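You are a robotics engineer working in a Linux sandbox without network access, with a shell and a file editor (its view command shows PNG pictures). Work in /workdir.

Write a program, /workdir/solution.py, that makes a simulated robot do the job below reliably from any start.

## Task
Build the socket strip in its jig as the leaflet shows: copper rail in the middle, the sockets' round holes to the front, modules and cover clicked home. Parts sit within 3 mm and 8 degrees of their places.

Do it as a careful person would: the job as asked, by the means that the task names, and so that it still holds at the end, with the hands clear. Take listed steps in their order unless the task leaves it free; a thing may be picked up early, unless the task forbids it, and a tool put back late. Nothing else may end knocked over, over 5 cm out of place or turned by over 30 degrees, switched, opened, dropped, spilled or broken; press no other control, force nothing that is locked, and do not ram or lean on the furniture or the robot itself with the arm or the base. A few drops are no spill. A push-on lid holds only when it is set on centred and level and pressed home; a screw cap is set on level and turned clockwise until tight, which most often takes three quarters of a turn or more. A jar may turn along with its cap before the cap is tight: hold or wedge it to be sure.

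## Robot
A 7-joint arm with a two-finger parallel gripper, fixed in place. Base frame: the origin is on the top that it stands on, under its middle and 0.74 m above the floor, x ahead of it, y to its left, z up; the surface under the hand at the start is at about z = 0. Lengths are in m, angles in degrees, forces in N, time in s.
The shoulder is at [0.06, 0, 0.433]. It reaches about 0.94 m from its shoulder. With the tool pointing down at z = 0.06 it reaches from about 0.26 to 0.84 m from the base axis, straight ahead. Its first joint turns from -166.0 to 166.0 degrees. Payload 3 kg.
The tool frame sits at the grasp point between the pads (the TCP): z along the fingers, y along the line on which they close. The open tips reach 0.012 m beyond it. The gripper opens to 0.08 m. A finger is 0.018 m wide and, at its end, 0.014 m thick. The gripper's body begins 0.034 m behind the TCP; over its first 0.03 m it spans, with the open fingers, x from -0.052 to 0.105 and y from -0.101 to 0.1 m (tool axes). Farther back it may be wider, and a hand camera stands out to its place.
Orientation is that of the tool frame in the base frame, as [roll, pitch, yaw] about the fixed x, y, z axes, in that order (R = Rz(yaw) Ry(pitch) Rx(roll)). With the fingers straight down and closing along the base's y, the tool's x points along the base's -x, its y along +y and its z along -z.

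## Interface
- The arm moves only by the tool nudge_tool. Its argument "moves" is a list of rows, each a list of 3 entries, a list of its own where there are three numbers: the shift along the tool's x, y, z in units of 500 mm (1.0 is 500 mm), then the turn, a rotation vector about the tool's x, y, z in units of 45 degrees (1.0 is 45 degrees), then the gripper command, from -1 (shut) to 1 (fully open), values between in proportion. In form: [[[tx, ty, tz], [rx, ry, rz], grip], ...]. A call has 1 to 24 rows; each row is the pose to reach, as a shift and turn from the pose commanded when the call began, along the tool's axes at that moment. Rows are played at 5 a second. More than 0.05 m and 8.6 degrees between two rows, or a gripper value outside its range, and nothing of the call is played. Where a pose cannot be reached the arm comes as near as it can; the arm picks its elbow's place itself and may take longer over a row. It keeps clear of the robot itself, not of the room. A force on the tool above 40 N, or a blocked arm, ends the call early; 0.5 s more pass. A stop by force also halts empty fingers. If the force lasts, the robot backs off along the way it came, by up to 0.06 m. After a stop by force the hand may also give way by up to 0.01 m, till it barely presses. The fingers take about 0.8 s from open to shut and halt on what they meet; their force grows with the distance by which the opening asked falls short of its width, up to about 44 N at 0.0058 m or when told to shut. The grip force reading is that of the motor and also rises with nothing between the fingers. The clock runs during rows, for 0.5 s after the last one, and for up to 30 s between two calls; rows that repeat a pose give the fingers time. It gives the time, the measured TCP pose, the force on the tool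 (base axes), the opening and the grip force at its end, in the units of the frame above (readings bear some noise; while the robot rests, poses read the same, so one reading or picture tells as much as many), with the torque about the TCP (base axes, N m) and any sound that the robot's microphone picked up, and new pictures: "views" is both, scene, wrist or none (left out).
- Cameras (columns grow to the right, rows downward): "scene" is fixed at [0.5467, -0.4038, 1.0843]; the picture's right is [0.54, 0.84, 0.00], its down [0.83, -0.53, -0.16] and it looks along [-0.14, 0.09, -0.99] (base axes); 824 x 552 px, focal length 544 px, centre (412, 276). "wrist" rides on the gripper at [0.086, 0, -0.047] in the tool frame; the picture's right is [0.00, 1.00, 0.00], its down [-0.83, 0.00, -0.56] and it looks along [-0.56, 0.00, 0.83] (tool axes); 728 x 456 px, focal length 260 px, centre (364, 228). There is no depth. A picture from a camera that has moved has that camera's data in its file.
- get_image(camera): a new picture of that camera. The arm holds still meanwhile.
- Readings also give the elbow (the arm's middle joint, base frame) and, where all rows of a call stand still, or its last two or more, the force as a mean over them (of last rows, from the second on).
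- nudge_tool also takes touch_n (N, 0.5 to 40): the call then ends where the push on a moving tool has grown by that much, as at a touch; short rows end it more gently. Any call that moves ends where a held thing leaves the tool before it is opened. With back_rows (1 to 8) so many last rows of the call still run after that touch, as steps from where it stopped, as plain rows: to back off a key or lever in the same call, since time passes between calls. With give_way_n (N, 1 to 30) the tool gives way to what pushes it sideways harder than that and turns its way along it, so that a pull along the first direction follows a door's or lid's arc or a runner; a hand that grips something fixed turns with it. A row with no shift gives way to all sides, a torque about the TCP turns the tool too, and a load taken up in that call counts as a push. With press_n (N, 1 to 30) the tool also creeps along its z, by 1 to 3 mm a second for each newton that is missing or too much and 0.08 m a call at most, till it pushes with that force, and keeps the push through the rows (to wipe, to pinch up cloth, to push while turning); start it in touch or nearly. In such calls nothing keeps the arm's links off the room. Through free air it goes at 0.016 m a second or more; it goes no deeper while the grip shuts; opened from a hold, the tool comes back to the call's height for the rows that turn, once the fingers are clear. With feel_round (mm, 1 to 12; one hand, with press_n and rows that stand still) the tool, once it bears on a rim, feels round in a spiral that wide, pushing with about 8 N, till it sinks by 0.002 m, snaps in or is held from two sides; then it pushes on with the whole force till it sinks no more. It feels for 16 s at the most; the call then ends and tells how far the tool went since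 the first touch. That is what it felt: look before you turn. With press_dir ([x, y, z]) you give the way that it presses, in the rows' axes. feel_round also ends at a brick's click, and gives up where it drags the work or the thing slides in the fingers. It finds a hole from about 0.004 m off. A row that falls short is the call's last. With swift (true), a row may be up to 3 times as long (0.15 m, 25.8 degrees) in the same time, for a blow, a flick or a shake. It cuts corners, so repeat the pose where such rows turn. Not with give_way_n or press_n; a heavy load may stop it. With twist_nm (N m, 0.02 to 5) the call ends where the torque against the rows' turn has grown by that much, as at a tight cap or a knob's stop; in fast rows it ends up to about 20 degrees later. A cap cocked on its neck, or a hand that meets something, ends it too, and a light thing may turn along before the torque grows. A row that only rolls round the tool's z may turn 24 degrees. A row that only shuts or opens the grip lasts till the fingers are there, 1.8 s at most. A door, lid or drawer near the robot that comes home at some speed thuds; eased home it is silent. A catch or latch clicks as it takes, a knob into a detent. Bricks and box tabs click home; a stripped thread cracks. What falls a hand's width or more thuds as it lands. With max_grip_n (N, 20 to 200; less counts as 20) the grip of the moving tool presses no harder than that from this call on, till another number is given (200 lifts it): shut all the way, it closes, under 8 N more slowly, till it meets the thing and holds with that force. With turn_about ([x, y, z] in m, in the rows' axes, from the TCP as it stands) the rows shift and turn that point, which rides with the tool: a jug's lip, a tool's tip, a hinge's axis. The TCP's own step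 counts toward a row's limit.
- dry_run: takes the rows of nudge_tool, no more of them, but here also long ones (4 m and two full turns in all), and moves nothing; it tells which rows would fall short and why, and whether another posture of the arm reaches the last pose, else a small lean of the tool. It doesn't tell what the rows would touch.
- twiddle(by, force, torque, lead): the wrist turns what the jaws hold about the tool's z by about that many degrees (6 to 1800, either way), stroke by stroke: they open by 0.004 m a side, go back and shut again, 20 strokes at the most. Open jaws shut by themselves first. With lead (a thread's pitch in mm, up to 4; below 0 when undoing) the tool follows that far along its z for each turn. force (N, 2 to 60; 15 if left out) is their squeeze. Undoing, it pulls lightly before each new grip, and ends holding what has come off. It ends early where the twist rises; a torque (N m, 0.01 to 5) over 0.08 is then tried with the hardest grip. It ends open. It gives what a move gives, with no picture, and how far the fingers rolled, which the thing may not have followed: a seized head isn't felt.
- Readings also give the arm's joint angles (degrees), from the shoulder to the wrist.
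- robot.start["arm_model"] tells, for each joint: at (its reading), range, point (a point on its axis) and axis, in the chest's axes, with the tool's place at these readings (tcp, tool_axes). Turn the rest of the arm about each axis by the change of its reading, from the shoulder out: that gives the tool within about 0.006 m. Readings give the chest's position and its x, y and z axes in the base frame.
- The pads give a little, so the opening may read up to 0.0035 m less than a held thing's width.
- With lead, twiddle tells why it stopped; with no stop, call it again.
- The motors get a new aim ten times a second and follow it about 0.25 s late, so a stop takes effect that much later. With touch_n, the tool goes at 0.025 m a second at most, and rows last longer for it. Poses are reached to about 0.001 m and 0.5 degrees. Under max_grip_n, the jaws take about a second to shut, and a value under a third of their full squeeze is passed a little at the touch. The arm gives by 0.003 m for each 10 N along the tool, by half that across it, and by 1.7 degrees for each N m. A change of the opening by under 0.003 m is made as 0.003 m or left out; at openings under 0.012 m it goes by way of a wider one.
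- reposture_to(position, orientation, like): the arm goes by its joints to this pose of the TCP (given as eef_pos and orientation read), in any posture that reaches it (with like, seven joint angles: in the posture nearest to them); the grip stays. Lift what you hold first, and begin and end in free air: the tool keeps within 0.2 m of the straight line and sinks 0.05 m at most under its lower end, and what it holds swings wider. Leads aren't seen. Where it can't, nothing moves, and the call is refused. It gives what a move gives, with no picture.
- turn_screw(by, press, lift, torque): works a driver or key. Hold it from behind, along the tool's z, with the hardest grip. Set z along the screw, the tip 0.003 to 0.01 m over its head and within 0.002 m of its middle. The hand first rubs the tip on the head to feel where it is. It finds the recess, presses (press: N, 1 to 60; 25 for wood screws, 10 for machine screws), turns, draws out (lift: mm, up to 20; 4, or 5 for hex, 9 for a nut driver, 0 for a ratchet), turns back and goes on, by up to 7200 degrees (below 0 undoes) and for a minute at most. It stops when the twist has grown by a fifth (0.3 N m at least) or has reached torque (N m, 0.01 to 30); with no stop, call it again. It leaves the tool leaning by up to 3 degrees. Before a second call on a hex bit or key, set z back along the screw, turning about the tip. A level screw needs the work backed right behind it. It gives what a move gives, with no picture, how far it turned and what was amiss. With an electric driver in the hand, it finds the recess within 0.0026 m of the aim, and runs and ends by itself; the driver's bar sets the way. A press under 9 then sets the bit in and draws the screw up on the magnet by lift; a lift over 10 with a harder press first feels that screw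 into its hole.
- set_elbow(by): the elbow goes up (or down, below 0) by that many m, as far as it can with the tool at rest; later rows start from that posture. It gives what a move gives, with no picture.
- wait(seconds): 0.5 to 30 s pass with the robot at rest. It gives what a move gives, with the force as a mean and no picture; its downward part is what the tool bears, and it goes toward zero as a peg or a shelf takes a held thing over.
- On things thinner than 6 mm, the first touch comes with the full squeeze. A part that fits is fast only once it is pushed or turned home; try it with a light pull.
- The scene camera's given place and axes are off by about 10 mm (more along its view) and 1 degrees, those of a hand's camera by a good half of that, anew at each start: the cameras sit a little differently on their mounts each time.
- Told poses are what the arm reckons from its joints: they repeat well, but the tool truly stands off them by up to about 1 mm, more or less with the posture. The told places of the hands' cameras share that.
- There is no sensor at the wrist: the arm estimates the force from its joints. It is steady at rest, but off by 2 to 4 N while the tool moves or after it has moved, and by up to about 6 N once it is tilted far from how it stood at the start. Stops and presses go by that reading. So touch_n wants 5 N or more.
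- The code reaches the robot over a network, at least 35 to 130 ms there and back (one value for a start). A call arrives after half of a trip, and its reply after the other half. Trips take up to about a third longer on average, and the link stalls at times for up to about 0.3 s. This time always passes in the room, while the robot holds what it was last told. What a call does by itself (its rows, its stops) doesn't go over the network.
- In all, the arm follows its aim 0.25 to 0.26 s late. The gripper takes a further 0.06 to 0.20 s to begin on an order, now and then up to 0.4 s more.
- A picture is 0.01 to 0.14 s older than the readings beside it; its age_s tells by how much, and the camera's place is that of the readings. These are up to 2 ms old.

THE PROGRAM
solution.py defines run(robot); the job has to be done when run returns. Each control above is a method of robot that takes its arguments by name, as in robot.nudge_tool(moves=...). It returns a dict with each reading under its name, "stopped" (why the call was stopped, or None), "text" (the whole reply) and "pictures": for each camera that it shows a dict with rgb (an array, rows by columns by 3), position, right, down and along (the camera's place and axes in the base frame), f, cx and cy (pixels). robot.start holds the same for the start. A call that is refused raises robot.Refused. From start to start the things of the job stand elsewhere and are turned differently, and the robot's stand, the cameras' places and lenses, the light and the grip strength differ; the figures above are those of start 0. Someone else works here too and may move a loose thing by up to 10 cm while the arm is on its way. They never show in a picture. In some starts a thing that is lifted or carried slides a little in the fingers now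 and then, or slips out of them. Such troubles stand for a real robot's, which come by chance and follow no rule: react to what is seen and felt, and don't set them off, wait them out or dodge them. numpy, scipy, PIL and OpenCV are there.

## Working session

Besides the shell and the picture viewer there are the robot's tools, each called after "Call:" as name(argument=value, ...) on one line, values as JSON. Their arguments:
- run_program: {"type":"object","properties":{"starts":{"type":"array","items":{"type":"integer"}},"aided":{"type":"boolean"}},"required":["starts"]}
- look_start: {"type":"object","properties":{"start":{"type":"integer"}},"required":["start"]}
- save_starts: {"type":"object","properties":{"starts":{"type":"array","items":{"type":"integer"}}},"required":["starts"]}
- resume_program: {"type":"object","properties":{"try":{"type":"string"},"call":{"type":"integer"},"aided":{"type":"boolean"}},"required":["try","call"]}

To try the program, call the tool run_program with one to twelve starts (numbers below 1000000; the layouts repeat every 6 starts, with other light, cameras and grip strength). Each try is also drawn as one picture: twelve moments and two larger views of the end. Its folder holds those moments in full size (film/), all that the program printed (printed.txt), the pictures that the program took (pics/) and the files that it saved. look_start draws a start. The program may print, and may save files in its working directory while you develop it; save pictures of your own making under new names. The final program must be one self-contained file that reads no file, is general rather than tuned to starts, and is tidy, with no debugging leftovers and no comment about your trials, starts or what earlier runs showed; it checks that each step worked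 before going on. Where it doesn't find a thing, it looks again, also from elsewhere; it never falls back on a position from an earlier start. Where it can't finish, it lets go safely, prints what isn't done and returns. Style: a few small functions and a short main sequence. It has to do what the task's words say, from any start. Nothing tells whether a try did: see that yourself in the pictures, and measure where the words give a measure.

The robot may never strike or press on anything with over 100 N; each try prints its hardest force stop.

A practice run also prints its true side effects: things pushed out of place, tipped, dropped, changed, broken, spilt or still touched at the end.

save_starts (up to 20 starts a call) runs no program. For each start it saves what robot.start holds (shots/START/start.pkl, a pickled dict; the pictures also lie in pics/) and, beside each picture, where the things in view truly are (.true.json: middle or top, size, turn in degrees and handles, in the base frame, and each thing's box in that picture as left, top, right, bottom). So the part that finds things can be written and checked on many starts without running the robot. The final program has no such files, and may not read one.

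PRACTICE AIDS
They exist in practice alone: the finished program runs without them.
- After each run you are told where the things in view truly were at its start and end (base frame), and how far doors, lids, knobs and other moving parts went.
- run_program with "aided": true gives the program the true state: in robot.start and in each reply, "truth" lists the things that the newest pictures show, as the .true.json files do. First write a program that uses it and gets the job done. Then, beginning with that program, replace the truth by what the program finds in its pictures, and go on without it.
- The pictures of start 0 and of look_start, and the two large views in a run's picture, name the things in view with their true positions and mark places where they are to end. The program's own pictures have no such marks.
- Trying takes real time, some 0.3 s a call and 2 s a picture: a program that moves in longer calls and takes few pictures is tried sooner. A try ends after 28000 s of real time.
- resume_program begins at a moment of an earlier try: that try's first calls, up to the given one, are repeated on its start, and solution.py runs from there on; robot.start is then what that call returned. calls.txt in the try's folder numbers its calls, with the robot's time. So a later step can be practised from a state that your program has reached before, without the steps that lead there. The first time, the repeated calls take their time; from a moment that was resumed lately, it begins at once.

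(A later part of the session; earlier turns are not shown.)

```bash
cd /workdir; cat src/f_arm.py src/g_job.py
```

```text
# ---------------------------------------------------------------- the arm

class Mishap(Exception):
    """A step went wrong and can be tried again."""


class Arm:
    """Moves the tool. Its poses are those that go with the wrist camera's told place."""

    def __init__(self, robot):
        self.robot, self.reply, self.opening = robot, robot.start, robot.start["width"]
        self.chain, self.mount, self.bias = Chain(robot.start), np.zeros(6), np.zeros(3)
        self.aim, self.snapped, self.emptied = self.pose, False, False

    @property
    def pose(self):
        pose = shift(*self.bias + self.reply["eef_pos"])
        pose[:3, :3] = Rotation.from_euler("xyz", self.reply["orientation"], degrees=True).as_matrix()
        return pose

    @property
    def joints(self):
        return np.array(self.reply["joint angles"])

    @property
    def width(self):
        return self.reply["width"]

    def note(self, reply):
        self.reply = reply
        self.snapped |= "snap" in str(reply.get("heard"))
        self.emptied |= "left the tool" in str(reply["stopped"])

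    def move(self, goal, step=0.04, rest=0, **options):
        """Goes straight to a pose. Tells whether it got there without a stop."""
        change = inverse(self.aim) @ goal
        along, about = change[:3, 3], turn_of(change)
        count = min(22, 1 + int(max(np.linalg.norm(along) / step, np.linalg.norm(about) / 8)))
        grip = float(np.clip(self.opening / 0.04 - 1, -1, 1))
        shares = np.linspace(0, 1, count + 1)[1:]
        rows = [[list(along * share / 0.5), list(about * share / 45), grip] for share in shares]
        self.note(self.robot.nudge_tool(moves=rows + rows[-1:] * rest, **options))
        arrived = not self.reply["stopped"] and not any("reach" in key for key in self.reply)
        self.aim = goal if arrived else self.pose
        return arrived

    def settle(self, goal, **options):
        """Goes to a pose, then makes up for what the joints fall short by."""
        arrived = self.move(goal, rest=1, **options)
        for _ in range(3):
            miss = (self.pose - goal)[:3, 3] * [1, 1, 0]
            if not arrived or np.linalg.norm(miss) < 0.5 * MM:
                break
            self.aim = shift(*0.7 * miss) @ goal
            arrived = self.move(goal, rest=1)
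        return arrived

    def grip(self, opening):
        self.opening = opening
        self.move(self.aim, rest=2)

    def swing(self, joints, short=False):
        """Goes to a posture by the joints. If that is refused it goes in short stages,
        and straight where one of those is refused too. Tells whether it got there."""
        goal = self.chain.tool(joints)
        angles = Rotation.from_matrix(goal[:3, :3]).as_euler("xyz", degrees=True)
        try:
            self.note(self.robot.reposture_to(position=list(goal[:3, 3]), orientation=list(angles), like=list(joints)))
        except self.robot.Refused:
            stages = np.linspace(self.joints, joints, 2 + int(np.abs(joints - self.joints).max() / 15))[1:]
            return self.move(goal) if short else all(self.swing(stage, short=True) for stage in stages)
        self.aim = self.pose
        return not self.reply["stopped"]

    def look(self):
        view = View(self.robot.get_image(camera="wrist")["pictures"]["wrist"], self.width, self.mount)
        self.bias, self.aim = view.tool[:3, 3] - self.reply["eef_pos"], view.tool
        return view


# ---------------------------------------------------------------- the job

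JIG_STATIONS = (  # the camera's x, y, z in the jig's frame, the hand's heading and its pitch
    (0, -0.03, 0.3, 270, 25), (0, -0.05, 0.2, 270, 0), (0, -0.03, 0.16, 225, 0),
    (-0.1, 0, 0.14, 180, 0), (0, 0.03, 0.2, 135, 0), (0, 0.05, 0.2, 90, 0),
)
TABLE_STATIONS = ((-0.15, 0, 0.3, 150, 34), (0.15, 0.08, 0.3, 90, 34), (0.15, -0.08, 0.3, 270, 34))
HUNT_STATIONS = [(x, y, z, heading, 25) for z in (0.2, 0.3) for x, y, heading in (
    (0.05, -0.1, 90), (0, 0, 270), (-0.05, -0.1, 180), (-0.05, 0, 90), (0.05, 0, 180))]
FIRST_TOUCH = {"socket": 5.5 * MM}  # how far above its seat a part meets its catches
SILENT = {"shell": 1.5 * MM, "boot": 4 * MM}  # these have no snap, and are home if they stop below this height
RAIL_TOUCH = 25.5 * MM  # the tool's height over a rail's foot when the shut fingers touch its top
NUDGES = [shift(x * MM, y * MM) for x, y in (  # offsets for one attempt after another
    (0, 0), (-0.7, 0), (0.7, 0), (0, 0), (1.4, 0), (-1.4, 0), (0, 0.7), (0, -0.7), (2.1, 0), (-2.1, 0))]


class Failure(Exception):
    """The job can't be finished."""


class Assembly:
    """The job. base is what the next part goes into, first the jig and then the shell; load is the held part."""

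    def __init__(self, robot):
        self.robot, self.arm, self.scene = robot, Arm(robot), Scene()
        self.planner = Planner(self.arm.chain, self.scene)
        self.base = self.load = None

    # ---- getting about

    def travel(self, goal):
        """Takes the tool to a pose by a clear route."""
        route = self.planner.route(self.arm.joints, goal, self.arm.width, self.load)
        if route is None:
            raise Mishap("there is no clear way")
        for joints in route:
            arrived = self.arm.swing(joints)
            self.check_load()
            if not arrived:
                raise Mishap("the arm didn't get there")

    def check_load(self):
        """Follows the held part. If the fingers are empty, it is taken to lie somewhere below them."""
        if part := self.load:
            part.pose = self.arm.pose @ part.in_hand
            if self.arm.emptied or self.arm.width < np.ptp(part.shape.solids[0], axis=0).min() / 2 + MM:
                part.pose, part.lost, self.load = levelled(part.pose), True, None
                raise Mishap("the fingers are empty")

    def views_from(self, stations):
        """Pictures from those of the tool's poses that it can get to."""
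        for pose in stations:
            with contextlib.suppress(Mishap):
                self.travel(pose)
                yield self.arm.look()

    # ---- finding the kit

    def overviews(self):
        """Pictures from high above the work that the room's camera looks at, then from beside it."""
        camera = self.robot.start["pictures"]["scene"]
        middle = camera["position"] - np.multiply(camera["along"], camera["position"][2] / camera["along"][2])
        shoulder = shift(*self.arm.chain.points[0, :2])
        bearing = np.degrees(np.arctan2(*(middle - shoulder[:3, 3])[1::-1]))
        self.arm.opening = 12 * MM
        self.arm.move(raised(self.arm.aim, max(0, 0.42 - self.arm.aim[2, 3])))
        return self.views_from(station(shoulder @ turn(z=bearing + side), 0.45, 0, 0.55, heading, 34)
                               for side in (0, 15, -15) for heading in (90, 270))

    def find_jig(self, more):
        """Finds the jig in two pictures taken opposite ways round. It lies halfway between
        where they show it, and the difference gives a first correction of the camera's mount."""
        for views in zip(more, more):
            jig, twin = Thing("jig", np.eye(4)), Thing("jig", np.eye(4))
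            if self.scene.find(jig, views[:1], 1.0) and self.scene.find(twin, views[1:], 1.0):
                error = (twin.pose - jig.pose)[:3, 3] / 2
                if np.linalg.norm(error) > 40 * MM or jig.pose[:3, 0] @ twin.pose[:3, 0] < 0.99:
                    continue
                jig.pose, self.arm.mount[:3] = shift(*error) @ jig.pose, error @ views[0].told[:3, :3] / MM
                self.base, self.scene.things = jig, [jig]
                self.scene.learn_bench(views[0], jig)
                return list(views)
        raise Failure("the jig wasn't found")

    def calibrate(self, views):
        """Corrects the camera's mount and the jig's pose, and learns how well edges show."""
        jig = self.base
        jig.pose, share = fit(jig.shape, jig.pose, views, ON_TABLE, self.scene.solids(jig),
                              reaches=(8, 6, 4, 2.5, 1.5, 1.5), calibrate=True)
        self.scene.enough = 0.64 * share
        if share < 0.45:
            raise Failure("the jig couldn't be measured")

    def discover(self, kind, views, more):
        """Adds a thing to the scene; takes more pictures until one shows it."""
        thing = Thing(kind, self.base.pose)
        while not self.scene.find(thing, views, 0.7):
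            views.insert(0, next(more, None))
            if views[0] is None:
                raise Failure(f"the {kind} wasn't found")
        self.scene.things.append(thing)

    def survey(self):
        """Finds the jig, calibrates the camera on it, then finds the rest of the kit."""
        more = self.overviews()
        views = self.find_jig(more)
        self.calibrate(views)
        self.discover("leaflet", views, more)
        for view in self.views_from(station(self.base.pose, *place) for place in JIG_STATIONS):
            views.append(view)
            self.calibrate(views)
        self.calibrate(views)
        views[:0] = self.views_from(station(self.base.pose, *place) for place in TABLE_STATIONS)
        more = self.views_from(station(self.base.pose, x, y, 0.25, heading, 34) for heading in (270, 180, 90)
                               for x in (0.25, -0.25, 0) for y in (-0.08, 0.1))
        for kind in ("rack", "cover", *(step[0] for step in STEPS if step[0] not in ("cover", *RAILS))):
            self.discover(kind, views, more)
        ends = (self.scene.all(kind)[0].pose for kind in ("cover", "shell"))
        self.scene.lane = [levelled(pose) for pose in np.linspace(*ends, 9)]
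        self.find_rails(views)

    def find_rails(self, views):
        """Measures the rail in each slot of the rack; the reddest is the copper one."""
        rails = [Thing("brass", self.scene.all("rack")[0].pose @ shift(0, y * MM, 6 * MM)) for y in (-30, 0, 30)]
        for rail in rails:
            rail.pose, share = self.scene.best_fit(rail, [rail.pose @ shift(x * MM) for x in range(-16, 17, 4)], views)
            rail.lost = share < 0.6 * self.scene.enough
        redness = [np.subtract(*(self.scene.shine(rail, rail.pose, metal, views) for metal in RAILS)) for rail in rails]
        rails[np.argmax(redness)].kind = "copper"
        self.scene.things += rails

    def hunt(self, part):
        """Looks round about for a part that isn't where it was."""
        frame = shift(*part.pose[:2, 3]) @ turn(z=yaw_of(self.base.pose))
        self.arm.opening, views = 12 * MM, []
        self.arm.move(backed(self.arm.aim, 20 * MM))
        for view in itertools.islice(self.views_from(station(frame, *place) for place in HUNT_STATIONS), 7):
            views.insert(0, view)
            if len(views) > 2 and self.scene.recover(part, views):
                break
        part.hunted = not part.lost
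        if part.hunted and part.kind in RAILS:
            self.measure_rail(part, views)

    def measure_rail(self, rail, views):
        """Measures a fallen rail from close by on both sides; it may lean on something."""
        frame = raised(levelled(rail.pose), rail.pose[2, 3])
        close = list(self.views_from(station(frame, 0, 0.05 * side, 0.1, 180 - 90 * side, 0) for side in SIDES))
        leaning = [raised(frame @ turn(z=yaw) @ turn(x=-45), 3 * MM) for yaw in (0, 180) if rail.form == FLAT]
        rail.pose, _ = self.scene.best_fit(rail, [rail.pose, *leaning], close + views[:2 - len(close)], ANYHOW)

    # ---- moving parts

    def choose(self, kind, seat):
        """A loose part of a kind with a plan for it. A fallen one may be in the way and goes first;
        flat rails and parts near the arm's base are the hardest and go last."""
        for part in self.scene.all(kind):
            if part.lost:
                self.hunt(part)
        loose = [part for part in self.scene.all(kind) if not (part.seated or part.lost)]
        if not loose:
            raise Failure(f"the {kind} is lost")
        shoulder = self.arm.chain.points[0, :2]
        loose.sort(key=lambda part: (part.form == FLAT, not part.hunted, -np.linalg.norm(part.pose[:2, 3] - shoulder)))
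        for self.planner.margin, part in itertools.product((2.5 * MM, 1.2 * MM), loose):
            if plan := self.planner.plan(part, part.pose, seat):
                return part, *plan
        return loose[-1], None, None

    def make_room(self, part, seat):
        """Brings a part that the fingers can't get round to where they can."""
        self.planner.margin, cover = 2.5 * MM, self.scene.all("cover")[0]
        if part.kind in RAILS and (shoves := self.planner.drag(part, seat)):
            self.drag(part, shoves)
        elif part.kind in MODULES and cover.lost:
            self.hunt(cover)
        elif part.kind in MODULES and (plan := self.planner.rake(cover, part, seat)):
            self.rake(cover, part, *plan)
        else:
            raise Failure(f"the {part.kind} can't be reached")

    def rake(self, cover, part, grasp, path):
        """Draws a module into the open with the cover's end."""
        if self.approach(cover, grasp):
            self.take(cover, grasp)
            self.travel(path[0] @ grasp.held)
            self.measure_load(self.arm.look())
            self.arm.settle(path[0] @ inverse(cover.in_hand))
            part.pose, part.lost = shift(*(path[-1] - path[0])[:3, 3]) @ part.pose, True
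            for step in np.diff(path[:, :3, 3], axis=0):
                self.arm.move(shift(*step) @ self.arm.aim, step=0.005, touch_n=12)
                self.check_load()

    def drag(self, rail, shoves):
        """Slides a rail with the shut fingertips."""
        rail.lost = True
        for start, end in shoves:
            self.travel(backed(start))
            self.arm.grip(0)
            self.arm.settle(backed(start, 8 * MM))
            if self.arm.move(start, step=0.008, touch_n=20):
                self.arm.move(end, step=0.008, touch_n=20)
                rail.pose = shift(*(self.arm.pose - start)[:3, 3]) @ rail.pose
            self.arm.move(backed(self.arm.aim), step=0.02)

    def approach(self, part, grasp):
        """Hovers over a part and measures it. Tells whether it still lies as the grasp was planned."""
        expected = part.pose
        try:
            self.travel(backed(part.pose @ grasp.pose))
        except Mishap:
            part.failed.append(grasp)
            raise
        self.arm.grip(min(80 * MM, grasp.opening + 10 * MM))
        view = self.arm.look()
        if part.kind in RAILS:
            pose, share = fit(part.shape, expected, [view], (0, 3, 0, 0, 0, 1), self.scene.solids(part), axes=expected)
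            if seen := share > 0.8 * self.scene.enough:
                part.pose = pose
        else:
            seen = self.scene.find(part, [view], 0.15)
        part.lost, part.hunted = not (seen or part.hunted), False
        if part.lost:
            return False
        change = inverse(expected) @ part.pose
        return (np.linalg.norm(change[:3, 3]) < 12 * MM and np.linalg.norm(turn_of(change)) < 8
                and self.planner.allows(part, part.pose, grasp.pose, grasp.opening, slack=MM))

    def take(self, part, grasp):
        """Grips a part and lifts it. The place that the shell leaves is free for stopovers."""
        goal = part.pose @ grasp.pose
        self.arm.opening = grasp.opening
        self.arm.settle(backed(goal))
        if not self.arm.move(goal, step=0.01, touch_n=12):
            part.failed.append(grasp)
            raise Mishap("the hand met something")
        if part.form == FLAT:
            self.arm.move(raised(goal, -1.5 * MM))
        self.arm.grip(0)
        if self.arm.width > grasp.width + 8 * MM:
            self.let_go(grasp.opening)
            part.lost = True
            raise Mishap("it is too wide between the fingers")
        self.arm.emptied = False
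        part.in_hand, part.origin, part.failed, self.load = inverse(grasp.held), part.pose, [], part
        if part.kind == "shell":
            self.scene.vacant = [part.pose @ shift(x) for x in (0, 0.06, -0.06, 0.12, -0.12)]
        self.check_load()
        self.arm.move(backed(goal), step=0.02)
        self.check_load()

    def let_go(self, opening):
        self.arm.grip(opening)
        self.load = None
        self.arm.move(backed(self.arm.aim), step=0.02)

    def set_down(self, part, release, rest, opening):
        """Lets the held part go at one pose, or at the end of a path, from where it comes to rest at another."""
        path = np.reshape(release, (-1, 4, 4)) @ inverse(part.in_hand)
        self.travel(raised(path[0], HOVER))
        for pose in [*path[:-1], raised(path[-1], 10 * MM)]:
            self.arm.move(pose, step=0.03)
        self.arm.move(raised(path[-1], -MM), step=0.005, touch_n=8)
        self.check_load()
        self.let_go(max(opening, 24 * MM))
        part.pose, part.lost = rest, part.form == FLAT

    def put_back(self):
        self.set_down(self.load, self.load.origin, self.load.origin, self.arm.width + 12 * MM)

    def measure_load(self, view):
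        """Corrects the held part's place in the hand; it can slide and swivel between the pads."""
        part = self.load
        shape = boot_shape(17, view.opening / MM, -36.2) if part.kind == "boot" else part.shape
        held = view.tool @ part.in_hand
        pose, share = fit(shape, held, [view], (1, 0.5, 0.5, 0.3, 0.3, 0.5), reaches=(5, 3, 1.5, 1.5), axes=view.tool)
        if part.kind in RAILS:
            part.pose = slid_to_end(view, pose)
        else:
            slides = [fit(shape, raised(held, -drop * MM), [view], (1, 0.5, 2, 0.3, 4, 0.5), axes=view.tool,
                          reaches=(reach, 6, 4, 2.5, 1.5, 1.5)) for drop in range(-2, 13, 2) for reach in (6, 14)]
            slid, slid_share = max(slides, key=lambda result: result[1])
            part.pose = slid if slid_share > max(share + 0.08, 0.8 * self.scene.enough) else pose
        part.in_hand = inverse(view.tool) @ part.pose

    def measure_base(self, view):
        """Corrects the pose of the base, and with it those of the parts that sit in it."""
        pose, share = fit(self.base.shape, self.base.pose, [view], (1, 1, 0, 0, 0, 0.3),
                          self.scene.solids(self.base), reaches=(4, 2.5, 1.5, 1.5))
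        if share > 0.3:
            change = pose @ inverse(self.base.pose)
            for thing in self.scene.things:
                if thing.seated or thing is self.base:
                    thing.pose = change @ thing.pose

    def push_home(self, part, goal):
        """Pushes the held part down in small steps; the arm's lag tells the force. Tells whether it went home."""
        touch = FIRST_TOUCH.get(part.kind, 1.5 * MM)
        self.arm.move(raised(goal, touch), step=0.01, touch_n=12)
        while not self.arm.snapped:
            height, lag = self.arm.pose[2, 3] - goal[2, 3], self.arm.pose[2, 3] - self.arm.aim[2, 3]
            if part.kind in SILENT and lag > 2.5 * MM and height < SILENT[part.kind]:
                return True
            if lag > (4.5 * MM if height > touch + 2 * MM else 10.5 * MM) or height < -8 * MM:
                self.arm.move(self.arm.aim, rest=3)
                self.arm.move(raised(goal, height), rest=2)
                return self.arm.snapped
            self.arm.move(raised(goal, self.arm.aim[2, 3] - goal[2, 3] - 2 * MM))
            self.check_load()
        return True

    def insert(self, part, grasp, place, nudge):
        """Lines the held part up over its place in the base, puts it in and lets go."""
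        self.travel(backed(self.base.pose @ place @ grasp.release))
        view = self.arm.look()
        self.measure_load(view)
        self.measure_base(view)
        goal = self.base.pose @ nudge @ place @ inverse(part.in_hand)
        self.arm.settle(raised(goal, 40 * MM))
        self.arm.snapped = False
        if part.kind in RAILS:
            done = self.arm.settle(raised(goal, 5.3 * MM), step=0.01, touch_n=12)
        else:
            done = self.push_home(part, goal)
        self.check_load()
        if not done:
            self.arm.move(raised(goal, HOVER), step=0.02)
            raise Mishap("it didn't go in")
        self.let_go(grasp.opening)
        part.pose = self.base.pose @ place

    def height_at(self, touch):
        """How far above a pose the shut fingers meet something."""
        self.arm.move(raised(touch, 12 * MM))
        self.arm.move(raised(touch, -1.5 * MM), step=0.005, rest=1)
        height = self.arm.pose[2, 3] - touch[2, 3]
        self.arm.move(raised(touch, 12 * MM))
        return height

    def bed_rail(self, place, grasp):
        """Feels whether both ends of a rail are down. A high end is pinched into line and drawn off its perch."""
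        middle = self.base.pose @ place @ shift(z=RAIL_TOUCH) @ turn(z=grasp.heading) @ DOWN
        for draw in (0, 2, 2, -3, None):
            self.arm.opening = 0
            heights = [self.height_at(middle @ shift(x)) for x in (-0.05, 0.05)]
            bedded = max(heights) < 2 * MM and np.ptp(heights) < 1.5 * MM
            if bedded or draw is None:
                self.arm.move(raised(self.arm.aim, HOVER - 12 * MM))
                return bedded
            side = np.sign(heights[1] - heights[0])
            pinch = raised(middle @ shift(side * 0.05), 1.5 * MM)
            self.arm.opening = grasp.opening
            self.arm.move(raised(pinch, 10 * MM), rest=1)
            self.arm.settle(pinch, step=0.005)
            self.arm.grip(0)
            self.arm.settle(pinch @ shift(-side * draw * MM))
            self.arm.grip(grasp.opening)
            self.arm.move(raised(pinch, 10 * MM))

    def sits(self, part, place):
        """Checks in a picture that a part is in its place; where the picture doesn't tell, its snap does."""
        view = self.arm.look()
        self.measure_base(view)
        pose, share = fit(part.shape, self.base.pose @ place, [view], (2, 2, 2, 1, 1, 1), self.scene.solids(part))
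        error = inverse(self.base.pose @ place) @ pose
        part.pose = self.base.pose @ place
        if share < 0.7 * self.scene.enough:
            return self.arm.snapped
        return np.abs(error[:3, 3]).max() < (2.8 + self.arm.snapped) * MM and np.linalg.norm(turn_of(error)) < 5

    def install(self, kind, place):
        """Puts one part of a kind in its place. A part that keeps jamming is put back and gripped anew."""
        nudges = itertools.cycle(NUDGES)
        for attempt in range(30):
            try:
                if self.load and self.load.kind != kind:
                    self.put_back()
                if not self.load:
                    part, grasp, stopover = self.choose(kind, self.base.pose @ place)
                    if grasp is None:
                        self.make_room(part, self.base.pose @ place)
                    if grasp is None or not self.approach(part, grasp):
                        continue
                    self.take(part, grasp)
                if stopover is not None:
                    self.set_down(part, *stopover, grasp.opening)
                    continue
                self.insert(part, grasp, place, next(nudges))
                if kind in RAILS and not self.bed_rail(place, grasp) or not self.sits(part, place):
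                    part.lost = True
                    raise Mishap("it isn't in its place")
                part.seated = True
                if kind == "shell":
                    self.base = part
                return
            except Mishap as mishap:
                print(f"{kind}: {mishap}")
                if not self.load:
                    self.arm.move(backed(self.arm.aim, max(0, 0.075 - self.arm.aim[2, 3])))
                elif attempt % 4 == 3 and kind not in RAILS:
                    stopover = part.origin, part.origin
        raise Failure(f"the {kind} couldn't be put in")

    def stand_down(self):
        """Puts a held part back where it came from, or else down where it is, and lifts the hand clear."""
        with contextlib.suppress(Mishap, self.robot.Refused):
            if self.load:
                self.put_back()
        if self.load:
            self.arm.move(raised(self.arm.aim, -self.arm.aim[2, 3]), touch_n=8)
            self.let_go(self.arm.width + 10 * MM)
        self.arm.move(raised(self.arm.aim, 0.1))


def run(robot):
    job, steps = Assembly(robot), list(STEPS)
    try:
        job.survey()
        while steps:
            kind, *place = steps[0]
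            job.install(kind, shift(*np.multiply(place, MM)))
            del steps[0]
    except (Failure, robot.Refused) as failure:
        print(f"Stopped, as {failure}. Not put in: {', '.join(step[0] for step in steps)}.")
    job.stand_down()
```

```bash
cd /workdir; grep -v "^  look\|TRUTH" runs/063_start128/log.txt | cut -c1-200 | head -70; ls runs/064_start128/film; grep -n "set_down\|nudge" runs/064_start128/calls.txt | head -3; sed -n '405,470p' runs/064_start128/calls.txt | cut -c1-200
```

```text
== cover real 2s
    move hunt [-0.3 -0.1  0.  -0.  -0.  -0. ] t568 F[1.5, -1.3, 0.0] w12.0 g0.0
    swing [-59.  42.  10. 106.  11.  53.  31.]  off 1.0 z121 t570 F[0.6, -2.2, -1.0] w12.0 g0.0
    swing [-17.  21. -13. 148. -92.  17. -28.]  off 1.0 z121 t574 F[2.3, -1.6, 1.1] w12.0 g0.0
    swing [-30.  33. -11. 122. -14.  45. -29.]  off 1.0 z120 t576 F[0.5, -1.6, -0.6] w12.0 g0.0
  recover cover [0.8] (453.3,-344.9,30.9) yaw 0.1 tilt 0.2 50s
  hunted cover (453.3,-344.9,30.9) yaw 0.1 tilt 0.2 False [0.23, 0.8, 0.27]
  plan cover (453.3,-344.9,30.9) yaw 0.1 tilt 0.2 (180, 0, 0, 0) via (168.4,-364.0,30.0) yaw 2.1 tilt 0.0 2.5 66s
    swing [-41.  38.  -0. 128.  -0.  14. -41.]  off 2.0 z73 t608 F[0.7, -2.9, 0.8] w12.0 g0.0
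    move grip [-0.1  0.1 -0.   0.  -0.   0. ] t610 F[0.7, -2.8, 0.9] w80.0 g0.2
  find cover [(0.8, 0.8)] (453.3,-344.8,30.9) yaw 0.1 tilt 0.2 [-0.  -0.2 -0.   0.   0.  -0. ] 2s
    move settle [-0.4 -0.4 -0.3  0.1 -0.3 -0.1] t613 F[1.0, -3.0, 1.2] w70.0 g0.0
    move settle [ 0.   0.2 -0.4  0.1 -0.3 -0.1] t614 F[0.7, -2.5, 0.5] w70.0 g0.0
    move take [-0.3  0.4 -0.4  0.1 -0.2 -0.1] t616 F[1.3, -0.2, 0.1] w70.0 g0.1
    move grip [-0.4  0.3 -0.6  0.1 -0.2 -0.2] t618 F[1.0, -0.7, 1.5] w57.6 g37.8
    move take [ 0.1  0.3  0.1  0.  -0.3 -0.1] t619 F[0.5, -2.4, -1.2] w57.6 g37.7
    swing [-73.  30.  -0. 153.   0.  -3. -76.]  off 7.0 z73 t621 F[1.8, -2.2, -0.4] w57.6 g37.6
    move set_down [ 0.2  0.6  0.8  0.2  0.2 -0.3] t622 F[1.1, -1.6, -0.8] w57.6 g38.2
    move set_down [-0.9  0.5 -2.5  0.2 -0.1 -0.5] t624 F[3.4, -0.7, -1.3] w57.6 g37.4 stopped=stopped in row 3: the force on the tool changed by as much as was asked; the commanded pose now lies on th
    move grip [ 0.3 -0.2 -0.1  0.   0.1  0.2] t625 F[1.2, -1.3, 0.0] w69.6 g0.0
    move let_go [ 0.6 -0.   0.2  0.   0.1  0.2] t626 F[1.6, -1.3, -1.0] w69.6 g0.0
  plan cover (168.4,-364.0,30.0) yaw 2.1 tilt 0.0 (180, -20, 0, -146) via (-158.1,-376.0,-63.1) yaw -177.9 tilt 38.5 2.5 1s
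    swing [-109.   32.   16.  152.   -2.    3.  -94.]  off 2.0 z65 t629 F[1.7, -2.1, 0.2] w69.6 g0.1
    swing [-143.   34.   33.  152.    3.    8. -119.]  off 4.0 z82 t631 F[1.6, -1.6, 1.7] w69.6 g0.1
    swing [-138.   37.   29.  150.   10.    6. -125.]  off 2.0 z62 t632 F[2.0, -0.5, 0.1] w69.6 g0.1
    move grip [-0.   0.1  0.   0.  -0.   0. ] t634 F[1.9, -0.5, -0.1] w79.6 g0.0
  find cover [(0.72, 0.73)] (171.4,-363.5,30.0) yaw 2.5 tilt 0.0 [ 3.  -0.4 -0.  -0.   0.  -0.4] 2s
    move settle [ 0.6  0.6  0.1 -0.2  0.3 -0.1] t637 F[1.9, -0.3, -0.3] w69.6 g0.0
    move settle [-0.4  0.1  0.5 -0.2  0.3 -0.1] t638 F[1.8, -0.4, -0.3] w69.6 g0.0
    move settle [-0.4  0.1  0.5 -0.2  0.3 -0.1] t639 F[1.7, -0.4, -0.3] w69.6 g0.0
    move settle [ 1.1 -0.1  0.2 -0.2  0.3 -0.1] t640 F[1.8, 0.0, -0.3] w69.6 g0.0
    move take [ 0.9  0.2  0.5 -0.2  0.3 -0.1] t642 F[2.2, -1.3, 1.6] w69.6 g0.1
    move grip [ 0.6  0.3  0.5 -0.2  0.3 -0.1] t644 F[6.1, -0.9, 7.6] w57.8 g38.4
    move take [ 0.6  0.1  0.5 -0.2  0.5 -0.1] t645 F[1.8, -1.7, -0.6] w57.8 g38.2
    swing [-130.   17.   28.  154.   34.   20. -138.]  off 1.0 z141 t650 F[1.5, -1.4, -1.6] w57.8 g38.6
!   refused it found no way there; nothing moved [-129.   17.   27.  154.   35.   20. -139.]
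    swing [-127.   15.   25.  153.   39.   27. -125.]  off 3.0 z146 t652 F[2.1, -2.3, -1.1] w57.8 g38.3
    swing [-125.   13.   22.  153.   42.   34. -111.]  off 2.0 z154 t653 F[2.5, -1.7, -0.6] w57.8 g38.4
    swing [-123.   12.   20.  153.   46.   41.  -97.]  off 1.0 z166 t654 F[1.8, -0.5, 0.0] w57.8 g37.6
    swing [-121.   10.   18.  153.   49.   48.  -82.]  off 3.0 z181 t655 F[3.0, -1.8, -0.4] w57.8 g38.2
    swing [-119.    8.   15.  153.   53.   55.  -68.]  off 2.0 z198 t656 F[3.5, -0.7, -1.0] w57.8 g38.3
    swing [-116.    7.   13.  152.   56.   62.  -54.]  off 0.0 z219 t658 F[3.7, -1.7, -0.5] w57.8 g37.9
    swing [-114.    5.   10.  152.   60.   69.  -40.]  off 2.0 z245 t659 F[3.0, -1.3, -1.4] w57.8 g38.0
    swing [-112.    4.    8.  152.   63.   76.  -26.]  off 3.0 z272 t660 F[3.0, -0.9, -1.0] w57.8 g38.0
    swing [-110.    2.    6.  152.   67.   83.  -11.]  off 5.0 z304 t661 F[3.0, -0.4, -1.3] w57.8 g38.1
    swing [-108.    0.    3.  152.   70.   90.    3.]  off 7.0 z338 t662 F[2.7, 0.0, -0.4] w57.8 g38.0
    swing [-106.   -1.    1.  151.   74.   96.   17.]  off 8.0 z375 t663 F[3.0, -1.0, -0.7] w57.8 g38.0
    swing [-104.   -3.   -2.  151.   77.  103.   31.]  off 10.0 z414 t665 F[4.0, 0.0, -1.2] w57.8 g37.7
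    swing [-104.   -3.   -2.  151.   77.  103.   31.]  off 10.0 z414 t665 F[4.0, 0.0, -1.2] w57.8 g37.7
    swing [-111.   11.    6.  149.   75.  100.   20.]  off 1.0 z334 t666 F[3.5, -0.8, 0.0] w57.8 g38.1
    move set_down [ 0.2 -0.5 -0.2  0.1  0.4  0. ] t667 F[2.2, -0.2, 1.1] w57.8 g38.1
    move set_down [ 0.7 -0.5 -0.6  0.1  0.8  0.1] t668 F[4.6, 0.4, 1.0] w57.8 g37.8
    move set_down [ 0.5 -0.1 -0.6  0.1  0.4 -0.1] t669 F[3.8, -0.3, -0.2] w57.8 g37.1
    move set_down [ 0.5 -0.3 -1.2  0.   0.4  0. ] t671 F[2.6, 0.0, 3.3] w57.8 g37.7
    move set_down [ 0.3  0.2 -0.8  0.1  0.3 -0.1] t672 F[4.0, -0.3, 1.6] w57.8 g38.2
    move set_down [ 0.1 -0.8 -1.7 -0.3  0.1 -0. ] t673 F[3.1, -1.6, 1.3] w57.8 g38.0
    move set_down [-0.6 -0.3 -1.3 -0.1  0.3  0.1] t674 F[1.9, -1.3, 1.9] w57.8 g37.7
    move set_down [-0.4 -0.7 -1.7 -0.2  0.   0.1] t676 F[0.9, -0.2, 1.1] w57.8 g38.2
    move set_down [-0.3 -0.3 -1.2 -0.2  0.3  0.2] t677 F[2.2, -1.1, 0.4] w57.8 g38.4
    move set_down [-0.7 -0.3 -1.6 -0.2  0.4  0.2] t678 F[1.4, -1.5, 1.9] w57.8 g38.0
    move grip [-1.  -0.3 -0.8  0.  -0.1  0.3] t679 F[2.5, -0.8, 0.6] w69.7 g0.0
    move let_go [-0.   0.1 -0.9  0.  -0.1  0.3] t680 F[1.9, -1.5, 0.0] w69.7 g0.0
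  plan cover (108.5,-366.2,0.0) yaw 2.1 tilt 0.0 (180, 0, 0, 0)  2.5 0s
    swing [-82.  29.  -0. 155.   0.  -4. -85.]  off 5.0 z74 t684 F[0.0, -1.5, 0.3] w69.7 g0.0
    move grip [ 0.1  0.   0.1 -0.1 -0.   0.1] t685 F[-0.1, -1.5, 0.3] w79.8 g0.1
  find cover [(0.83, 0.83)] (106.6,-366.9,0.0) yaw 1.8 tilt 0.0 [-1.9 -0.6 -0.   0.  -0.  -0.3] 2s
    move settle [ 0.5 -0.   0.8 -0.2  0.  -0.3] t688 F[1.3, -1.8, 0.3] w69.7 g0.0
    move take [ 0.7 -0.1  0.2 -0.2  0.  -0.3] t690 F[1.1, -1.6, 0.1] w69.7 g0.1
    move grip [1.1 0.2 0.2 0.2 0.3 0.1] t692 F[-1.4, -1.5, -0.1] w57.8 g37.1
    move take [1.1 0.4 0.  0.2 0.2 0.1] t693 F[2.1, -1.8, -0.7] w57.8 g38.4
00_0s.png
01_78s.png
02_113s.png
03_178s.png
04_278s.png
05_403s.png
06_616s.png
07_858s.png
08_1086s.png
09_1348s.png
10_1580s.png
11_1901s.png
1:1 1.5 s nudge_tool
27:27 69.4 s nudge_tool
29:29 72.2 s nudge_tool
405 619.0 s reposture_to
406 621.7 s reposture_to
407 623.3 s nudge_tool
408 623.4 s get_image
409 623.5 s get_image
410 624.5 s reposture_to
411 625.7 s nudge_tool
412 626.0 s get_image
413 628.9 s nudge_tool
414 631.3 s nudge_tool
415 632.9 s nudge_tool
416 634.2 s nudge_tool
417 636.5 s reposture_to
418 637.4 s reposture_to
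419 639.1 s nudge_tool
420 640.1 s nudge_tool
421 641.9 s nudge_tool
422 642.7 s nudge_tool
423 644.0 s nudge_tool
424 646.6 s reposture_to
425 646.7 s get_image
426 648.9 s reposture_to
427 650.9 s reposture_to
428 651.0 s get_image
429 653.6 s reposture_to
430 653.7 s get_image
431 685.8 s reposture_to
432 686.0 s get_image
433 718.1 s reposture_to
434 718.2 s get_image
435 750.0 s reposture_to
436 751.9 s nudge_tool
437 751.9 s get_image
438 754.7 s nudge_tool
439 757.1 s nudge_tool
440 758.5 s nudge_tool
441 759.7 s nudge_tool
442 760.7 s reposture_to
443 761.7 s nudge_tool
444 763.3 s nudge_tool
445 764.7 s nudge_tool
446 765.9 s nudge_tool
447 774.0 s reposture_to
448 775.5 s nudge_tool
449 775.6 s get_image
450 778.6 s nudge_tool
451 779.7 s nudge_tool
452 782.1 s nudge_tool
453 783.5 s nudge_tool
454 784.9 s nudge_tool
455 793.4 s reposture_to
456 796.2 s reposture_to
457 797.4 s reposture_to
458 798.6 s nudge_tool
459 799.7 s nudge_tool
460 800.7 s nudge_tool
461 801.8 s nudge_tool
462 803.3 s nudge_tool
463 804.3 s nudge_tool
464 805.3 s nudge_tool
465 806.3 s nudge_tool
466 807.3 s nudge_tool
467 808.6 s nudge_tool
468 809.6 s nudge_tool
469 810.9 s nudge_tool
470 813.4 s reposture_to
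```

View /workdir/runs/064_start128/film.png

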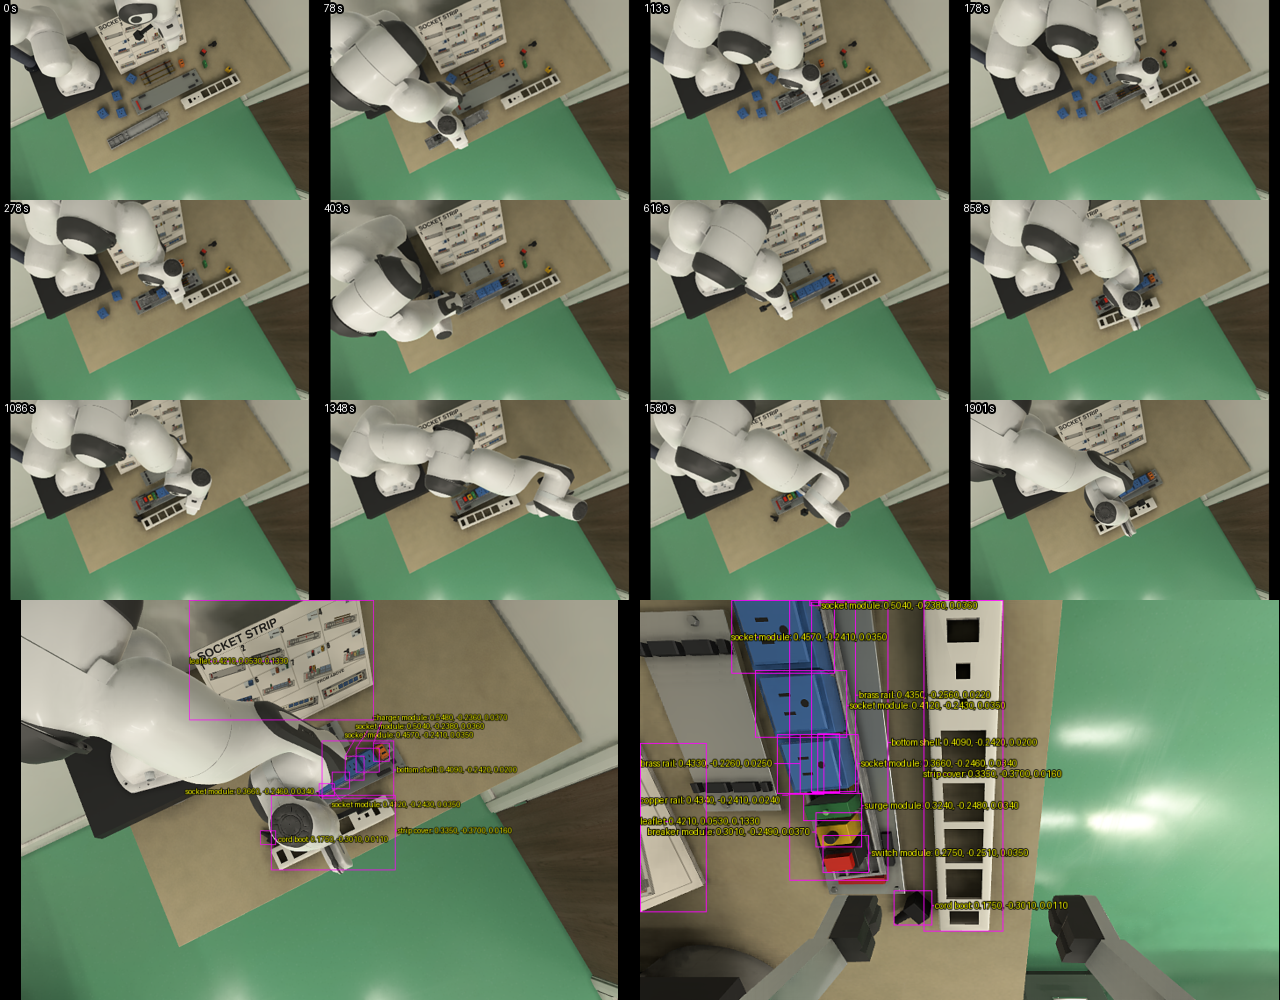

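View /workdir/runs/064_start128/film/10_1580s.png

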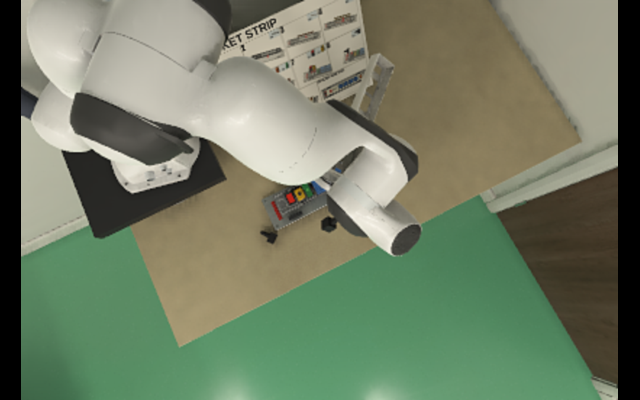

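```bash
cd /workdir; grep -v "^  look\|move grip\|move settle\|move hunt\|move install" runs/064_start128/log.txt | cut -c1-180 | sed -n '150,232p'; cat dev/t_flip.py
```

```text
    swing [-64.  39.  11. 126.  -8.  25. -50.]  off 1.0 z63 t1155 F[0.9, -1.2, 1.4] w12.0 g0.0
    swing [-98.  40.  30. 145.  -5.  -6. -71.]  off 4.0 z83 t1156 F[2.8, -1.0, 0.7] w12.0 g0.0
    swing [-95.  43.  32. 143.  16.  -8. -90.]  off 5.0 z62 t1158 F[1.9, -2.4, 1.2] w12.0 g0.0
  find cover [(0.79, 0.79)] (471.5,-379.1,31.0) yaw 1.3 tilt 0.3 [ 1.1 -0.2  0.   0.   0.  -0. ] 2s
    move take [ 0.  -0.6 -0.4 -0.  -0.1 -0. ] t1167 F[1.9, -1.6, 0.0] w70.0 g0.1
    move take [ 0.5  0.2  0.3 -0.   0.2 -0. ] t1170 F[1.6, -1.8, -1.2] w57.8 g37.4
    swing [ -86.   14.   30.  148.   47.   14. -104.]  off 1.0 z191 t1180 F[2.4, -1.2, -0.2] w57.8 g37.9
    swing [-56.  16.  11. 125.  -4.  76. -76.]  off 2.0 z248 t1182 F[-0.6, -1.8, -0.6] w57.8 g37.6
    swing [-26.  19.  -7. 103. -56. 138. -47.]  off 1.0 z534 t1184 F[-0.8, -1.7, -0.2] w57.8 g38.0
    swing [-24.  37. -12. 104. -42. 122. -31.]  off 0.0 z334 t1186 F[-1.3, -1.4, 0.2] w57.8 g38.0
    move set_down [ 0.4  0.4 -0.1  0.2  0.6  0.2] t1187 F[-2.5, -0.7, 1.9] w57.8 g37.8
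    move set_down [ 0.9  0.3 -1.6  0.1  0.7  0. ] t1188 F[0.2, -0.2, 3.9] w57.8 g38.1
    move set_down [-0.3  0.3 -0.9 -0.   0.9  0. ] t1189 F[-1.8, -1.6, 0.6] w57.8 g37.2
    move set_down [-0.6  0.1 -0.8 -0.   0.7  0.1] t1190 F[-1.2, -1.4, 1.0] w57.9 g37.8
    move set_down [ 0.6  0.7 -1.  -0.   0.3  0. ] t1192 F[-2.1, -1.4, 2.1] w57.8 g37.4
    move set_down [ 0.7  0.3 -1.1  0.   0.2 -0. ] t1193 F[-1.8, -1.6, 0.8] w57.8 g36.9
    move set_down [ 0.6  0.4 -0.3  0.1  0.3  0. ] t1194 F[-0.7, -2.5, 2.1] w57.8 g37.3
    move set_down [-0.4  0.2 -0.5 -0.   0.   0. ] t1196 F[0.6, -2.1, 1.1] w57.8 g37.0
    move set_down [-0.1  0.   0.4  0.1 -0.5  0.1] t1198 F[0.7, -1.5, -0.1] w57.8 g37.8
    move set_down [-0.4 -0.6 -1.3 -0.5  0.2 -0.1] t1199 F[-1.4, -1.1, 3.8] w57.8 g37.6
    move let_go [-1.2  0.   0.9 -0.3  0.  -0.1] t1202 F[1.0, -1.3, 1.2] w69.7 g0.0
  plan cover (389.4,-360.2,0.0) yaw -179.2 tilt 0.0 (180, 15, 0, 30)  2.5 2s
    swing [-28.  50.  -7.  97.  -6.  49. -29.]  off 0.0 z80 t1206 F[-0.1, -1.7, -1.0] w69.7 g0.0
    swing [-55.  42.   9. 121.  -1.  23.  43.]  off 0.0 z59 t1208 F[0.9, -1.6, 0.9] w69.7 g0.1
    swing [-81.  35.  24. 145.   3.  -4. 114.]  off 4.0 z91 t1210 F[2.5, -1.1, 0.5] w69.7 g0.0
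    swing [-78.  38.  25. 142.  25.  -5.  95.]  off 0.0 z72 t1212 F[1.8, -0.8, 1.1] w69.7 g0.1
  find cover [(0.86, 0.86)] (388.8,-360.3,-0.0) yaw -179.4 tilt 0.0 [ 0.6  0.1 -0.  -0.  -0.  -0.2] 2s
    move take [ 0.1 -0.5  0.2  0.2  0.1  0.2] t1220 F[2.3, -1.9, -0.1] w69.7 g0.0
    move take [-0.4 -0.2  0.3  0.3  0.   0.2] t1223 F[1.9, -2.4, 0.4] w57.8 g37.9
DROP 85 -43
    swing [-84.  30.  27. 146.   5.  -1. 114.]  off 5.0 z116 t1226 F[0.6, -0.6, 0.2] w57.8 g38.2
    swing [-55.  31.  11. 132.  -1.  21.  44.]  off 1.0 z107 t1228 F[0.2, -1.6, -0.9] w57.8 g38.2
    swing [-25.  33.  -6. 118.  -7.  43. -26.]  off 0.0 z142 t1230 F[0.1, -1.6, -0.7] w57.8 g37.8
    swing [-25.  39.  -6. 116.  -6.  38. -26.]  off 1.0 z98 t1231 F[1.2, -1.3, -0.2] w57.8 g38.3
    move _ [ 0.3  0.4  0.2 -0.   0.   0. ] t1234 F[0.9, -2.1, 0.2] w73.8 g0.1
cover: the fingers are empty
    swing [-55.  55.   9.  80.  10.  65.  36.]  off 0.0 z122 t1240 F[0.6, -2.0, 0.6] w12.0 g0.1
  TRUTH strip cover [0.491, -0.362, 0.016] 0.0 tilt 180 [0.0, 0.031]
    swing [-27.  43. -10. 108. -25.  37. -10.]  off 1.0 z106 t1243 F[0.9, -1.9, 1.0] w12.0 g0.0
    swing [  0.  31. -28. 137. -59.  10. -56.]  off 1.0 z121 t1245 F[1.3, -0.8, 0.2] w12.0 g0.1
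  TRUTH strip cover [0.491, -0.362, 0.016] 0.0 tilt 180 [0.0, 0.031]
    swing [-30.  45.  -9. 100. -10.  57. -30.]  off 0.0 z121 t1247 F[-0.4, -1.5, 1.0] w12.0 g0.0
  TRUTH strip cover [0.491, -0.362, 0.016] 0.0 tilt 180 [0.0, 0.031]
  recover cover [0.74] (491.5,-362.6,31.0) yaw -0.3 tilt 0.6 57s
  hunted cover (491.5,-362.6,31.0) yaw -0.3 tilt 0.6 False [0.12, 0.74, 0.32]
  plan cover (491.5,-362.6,31.0) yaw -0.3 tilt 0.6 (180, 0, 0, 0) via (389.4,-360.2,30.0) yaw 0.8 tilt 0.0 2.5 82s
    swing [-41.  41.   1. 119.   0.  20. -40.]  off 1.0 z75 t1279 F[2.6, -1.7, 0.8] w12.0 g0.2
  find cover [(0.78, 0.78)] (491.4,-362.5,31.0) yaw -0.3 tilt 0.6 [-0.1 -0.2  0.   0.  -0.  -0. ] 2s
    move take [-0.3 -0.7  0.2 -0.   0.1 -0.1] t1286 F[1.0, -2.9, 0.5] w70.0 g0.1
    move take [ 0.   0.2  0.9  0.1  0.1 -0.1] t1288 F[1.3, -1.7, -0.7] w57.6 g37.9
    swing [-48.  35.  -0. 134.  -0.  10. -48.]  off 1.0 z73 t1290 F[1.1, -0.8, -0.6] w57.6 g38.1
    move set_down [-0.2 -0.1  0.   0.2  0.   0. ] t1291 F[1.5, -2.1, 0.1] w57.6 g38.0
    move set_down [ 0.1 -0.1 -2.1  0.2 -0.  -0.1] t1292 F[2.1, -0.9, 2.3] w57.6 g37.9 stopped=stopped in row 3: the force on the tool changed by as much as was asked; the commanded
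    move let_go [-0.1  0.   0.1 -0.1  0.   0. ] t1295 F[2.0, -1.2, -0.4] w69.6 g0.1
  plan cover (389.4,-360.2,30.0) yaw 0.8 tilt 0.0 (180, -20, 0, -146) via (656.0,-356.3,-63.1) yaw 0.8 tilt 38.5 2.5 4s
    swing [ -90.   37.   26.  139.   89.    3. -160.]  off 3.0 z62 t1303 F[3.0, -0.6, 1.4] w69.6 g0.0
  find cover [(0.76, 0.76)] (391.4,-360.2,30.0) yaw 0.8 tilt 0.0 [ 2.1 -0.  -0.   0.   0.   0. ] 2s
    move take [-0.6 -0.1 -0.1 -0.2 -0.   0.1] t1313 F[2.6, -2.4, 0.5] w69.6 g0.0
    move take [-0.4  0.5  0.8 -0.2  0.1  0.1] t1316 F[2.9, -1.1, -0.3] w57.8 g37.8
    swing [-57.  30.   9. 122.  20.  68. -99.]  off 1.0 z160 t1324 F[0.8, -2.7, -1.3] w57.8 g37.3
    swing [-26.  24.  -8. 105. -50. 133. -40.]  off 2.0 z464 t1327 F[-1.8, -1.0, -0.9] w59.8 g38.0
    swing [-24.  37. -12. 104. -42. 122. -31.]  off 2.0 z334 t1328 F[-1.7, -1.5, 0.8] w59.8 g38.0
    move set_down [13.7 -3.2 -4.1 -0.6  0.9 -0.7] t1329 F[-1.8, -1.5, -0.3] w59.4 g36.5 stopped=stopped in row 2: the force on the tool passed its limit at 42 N (the readings are f
    move set_down [10.9  0.6 -7.  -0.5  0.2 -1.3] t1330 F[11.4, 1.7, 33.6] w59.2 g35.5
    move set_down [  8.3   1.3 -10.1  -0.7   0.5  -1.2] t1331 F[12.4, 2.2, 25.1] w59.2 g35.0
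    move set_down [ 3.6  0.6 -4.1 -0.4  2.  -0.2] t1332 F[5.1, -0.4, 13.3] w59.1 g34.7
    move set_down [ 1.1 -0.1 -0.8 -0.2  0.1 -0.1] t1334 F[-0.6, -1.9, 1.3] w0.0 g29.3 stopped=stopped in row 2: the held thing left the tool; the commanded pose is now the measured
    move set_down [ 0.5  0.6  0.1 -0.2  0.3  0. ] t1335 F[-0.9, -1.6, 0.8] w0.0 g29.0
    move set_down [-0.1 -0.1 -0.5 -0.   0.3  0.3] t1336 F[0.0, -1.7, 0.5] w0.0 g29.4
    move set_down [ 0.2 -0.4 -0.8 -0.1  0.1  0. ] t1337 F[0.3, -1.2, 0.8] w0.0 g29.7
    move set_down [ 0.6 -0.  -0.3  0.2  0.2  0.1] t1338 F[0.4, -1.7, 1.1] w0.0 g29.3
    move set_down [ 0.3 -0.1  0.3  0.2  0.1  0.1] t1339 F[0.5, -0.8, 1.0] w0.0 g29.8
cover: the fingers are empty
    swing [ -5.  48. -21. 104. -21.  24. -89.]  off 2.0 z121 t1343 F[0.8, -1.4, 0.3] w12.0 g0.1
    swing [-49.  59.  10.  72.  10.  67.  42.]  off 0.0 z122 t1348 F[1.0, -1.4, 0.0] w12.0 g0.0
    swing [ -4.  35. -21. 108. -22.  32. -93.]  off 0.0 z221 t1352 F[2.4, -1.0, -0.2] w12.0 g0.1
  recover cover [0.83] (357.7,-356.8,0.1) yaw 176.5 tilt 0.2 52s
  hunted cover (357.7,-356.8,0.1) yaw 176.5 tilt 0.2 False [0.22, 0.38, 0.83]
  plan cover (357.7,-356.8,0.1) yaw 176.5 tilt 0.2 (180, 0, 0, 0)  2.5 73s
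    swing [-39.  34.  -7. 138.  25.   9. 114.]  off 1.0 z73 t1388 F[0.9, -2.0, 0.1] w12.0 g0.0
  find cover [(0.86, 0.86)] (357.4,-356.9,0.0) yaw 176.5 tilt 0.0 [ 0.3  0.2 -0.1 -0.1 -0.1 -0. ] 2s
    move take [ 0.  -0.1 -0.2  0.3 -0.2 -0. ] t1398 F[0.3, -1.8, 1.8] w70.0 g0.1
    move take [-0.5 -0.4  0.2  0.3 -0.2 -0.1] t1401 F[1.0, -1.6, -0.4] w57.8 g37.8
exec(open('/workdir/dev/t_127.py').read())
for s in range(115+3*int(sys.argv[1]),118+3*int(sys.argv[1])):
    run=f'059_start{s}'; v,sc=last(run); cover=sc.all('cover')[0]; cover.seated=False; J=sc.all('shell')[0].pose; pl=planner(run,sc)
    _,s0=state(run,12); sc.lane=[levelled(x) for x in np.linspace(s0.all('cover')[0].pose,s0.all('shell')[0].pose,9)]
    for name,rel in (('back3',shift(.02,-.077,.023)@turn(x=180)),('back2',shift(.1,-.078,.023)@turn(z=2)@turn(x=180)),('side',shift(.05,-.048,.0207)@turn(x=90)),('lean',shift(.03,-.035,.022)@turn(x=47))):
        cover.pose=J@rel; out=[]; t0=time.time()
        for i in range(3):
            r=pl.plan(cover,cover.pose,J@shift(z=.008))
            if not r: out.append('NONE'); break
            if r[1] is None: out.append('direct'); break
            cover.pose=r[1][1]; out.append(f"{'flip' if np.ndim(r[1][0])==3 else 'move'} h{r[0].heading} p{r[0].pitch} {(r[0].pose[:3,3]*1000).round()} to {(cover.pose[:2,3]*1000).round()} {yaw_of(cover.pose):.0f}")
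        print(s%6,name,out,round(time.time()-t0),flush=True)
```

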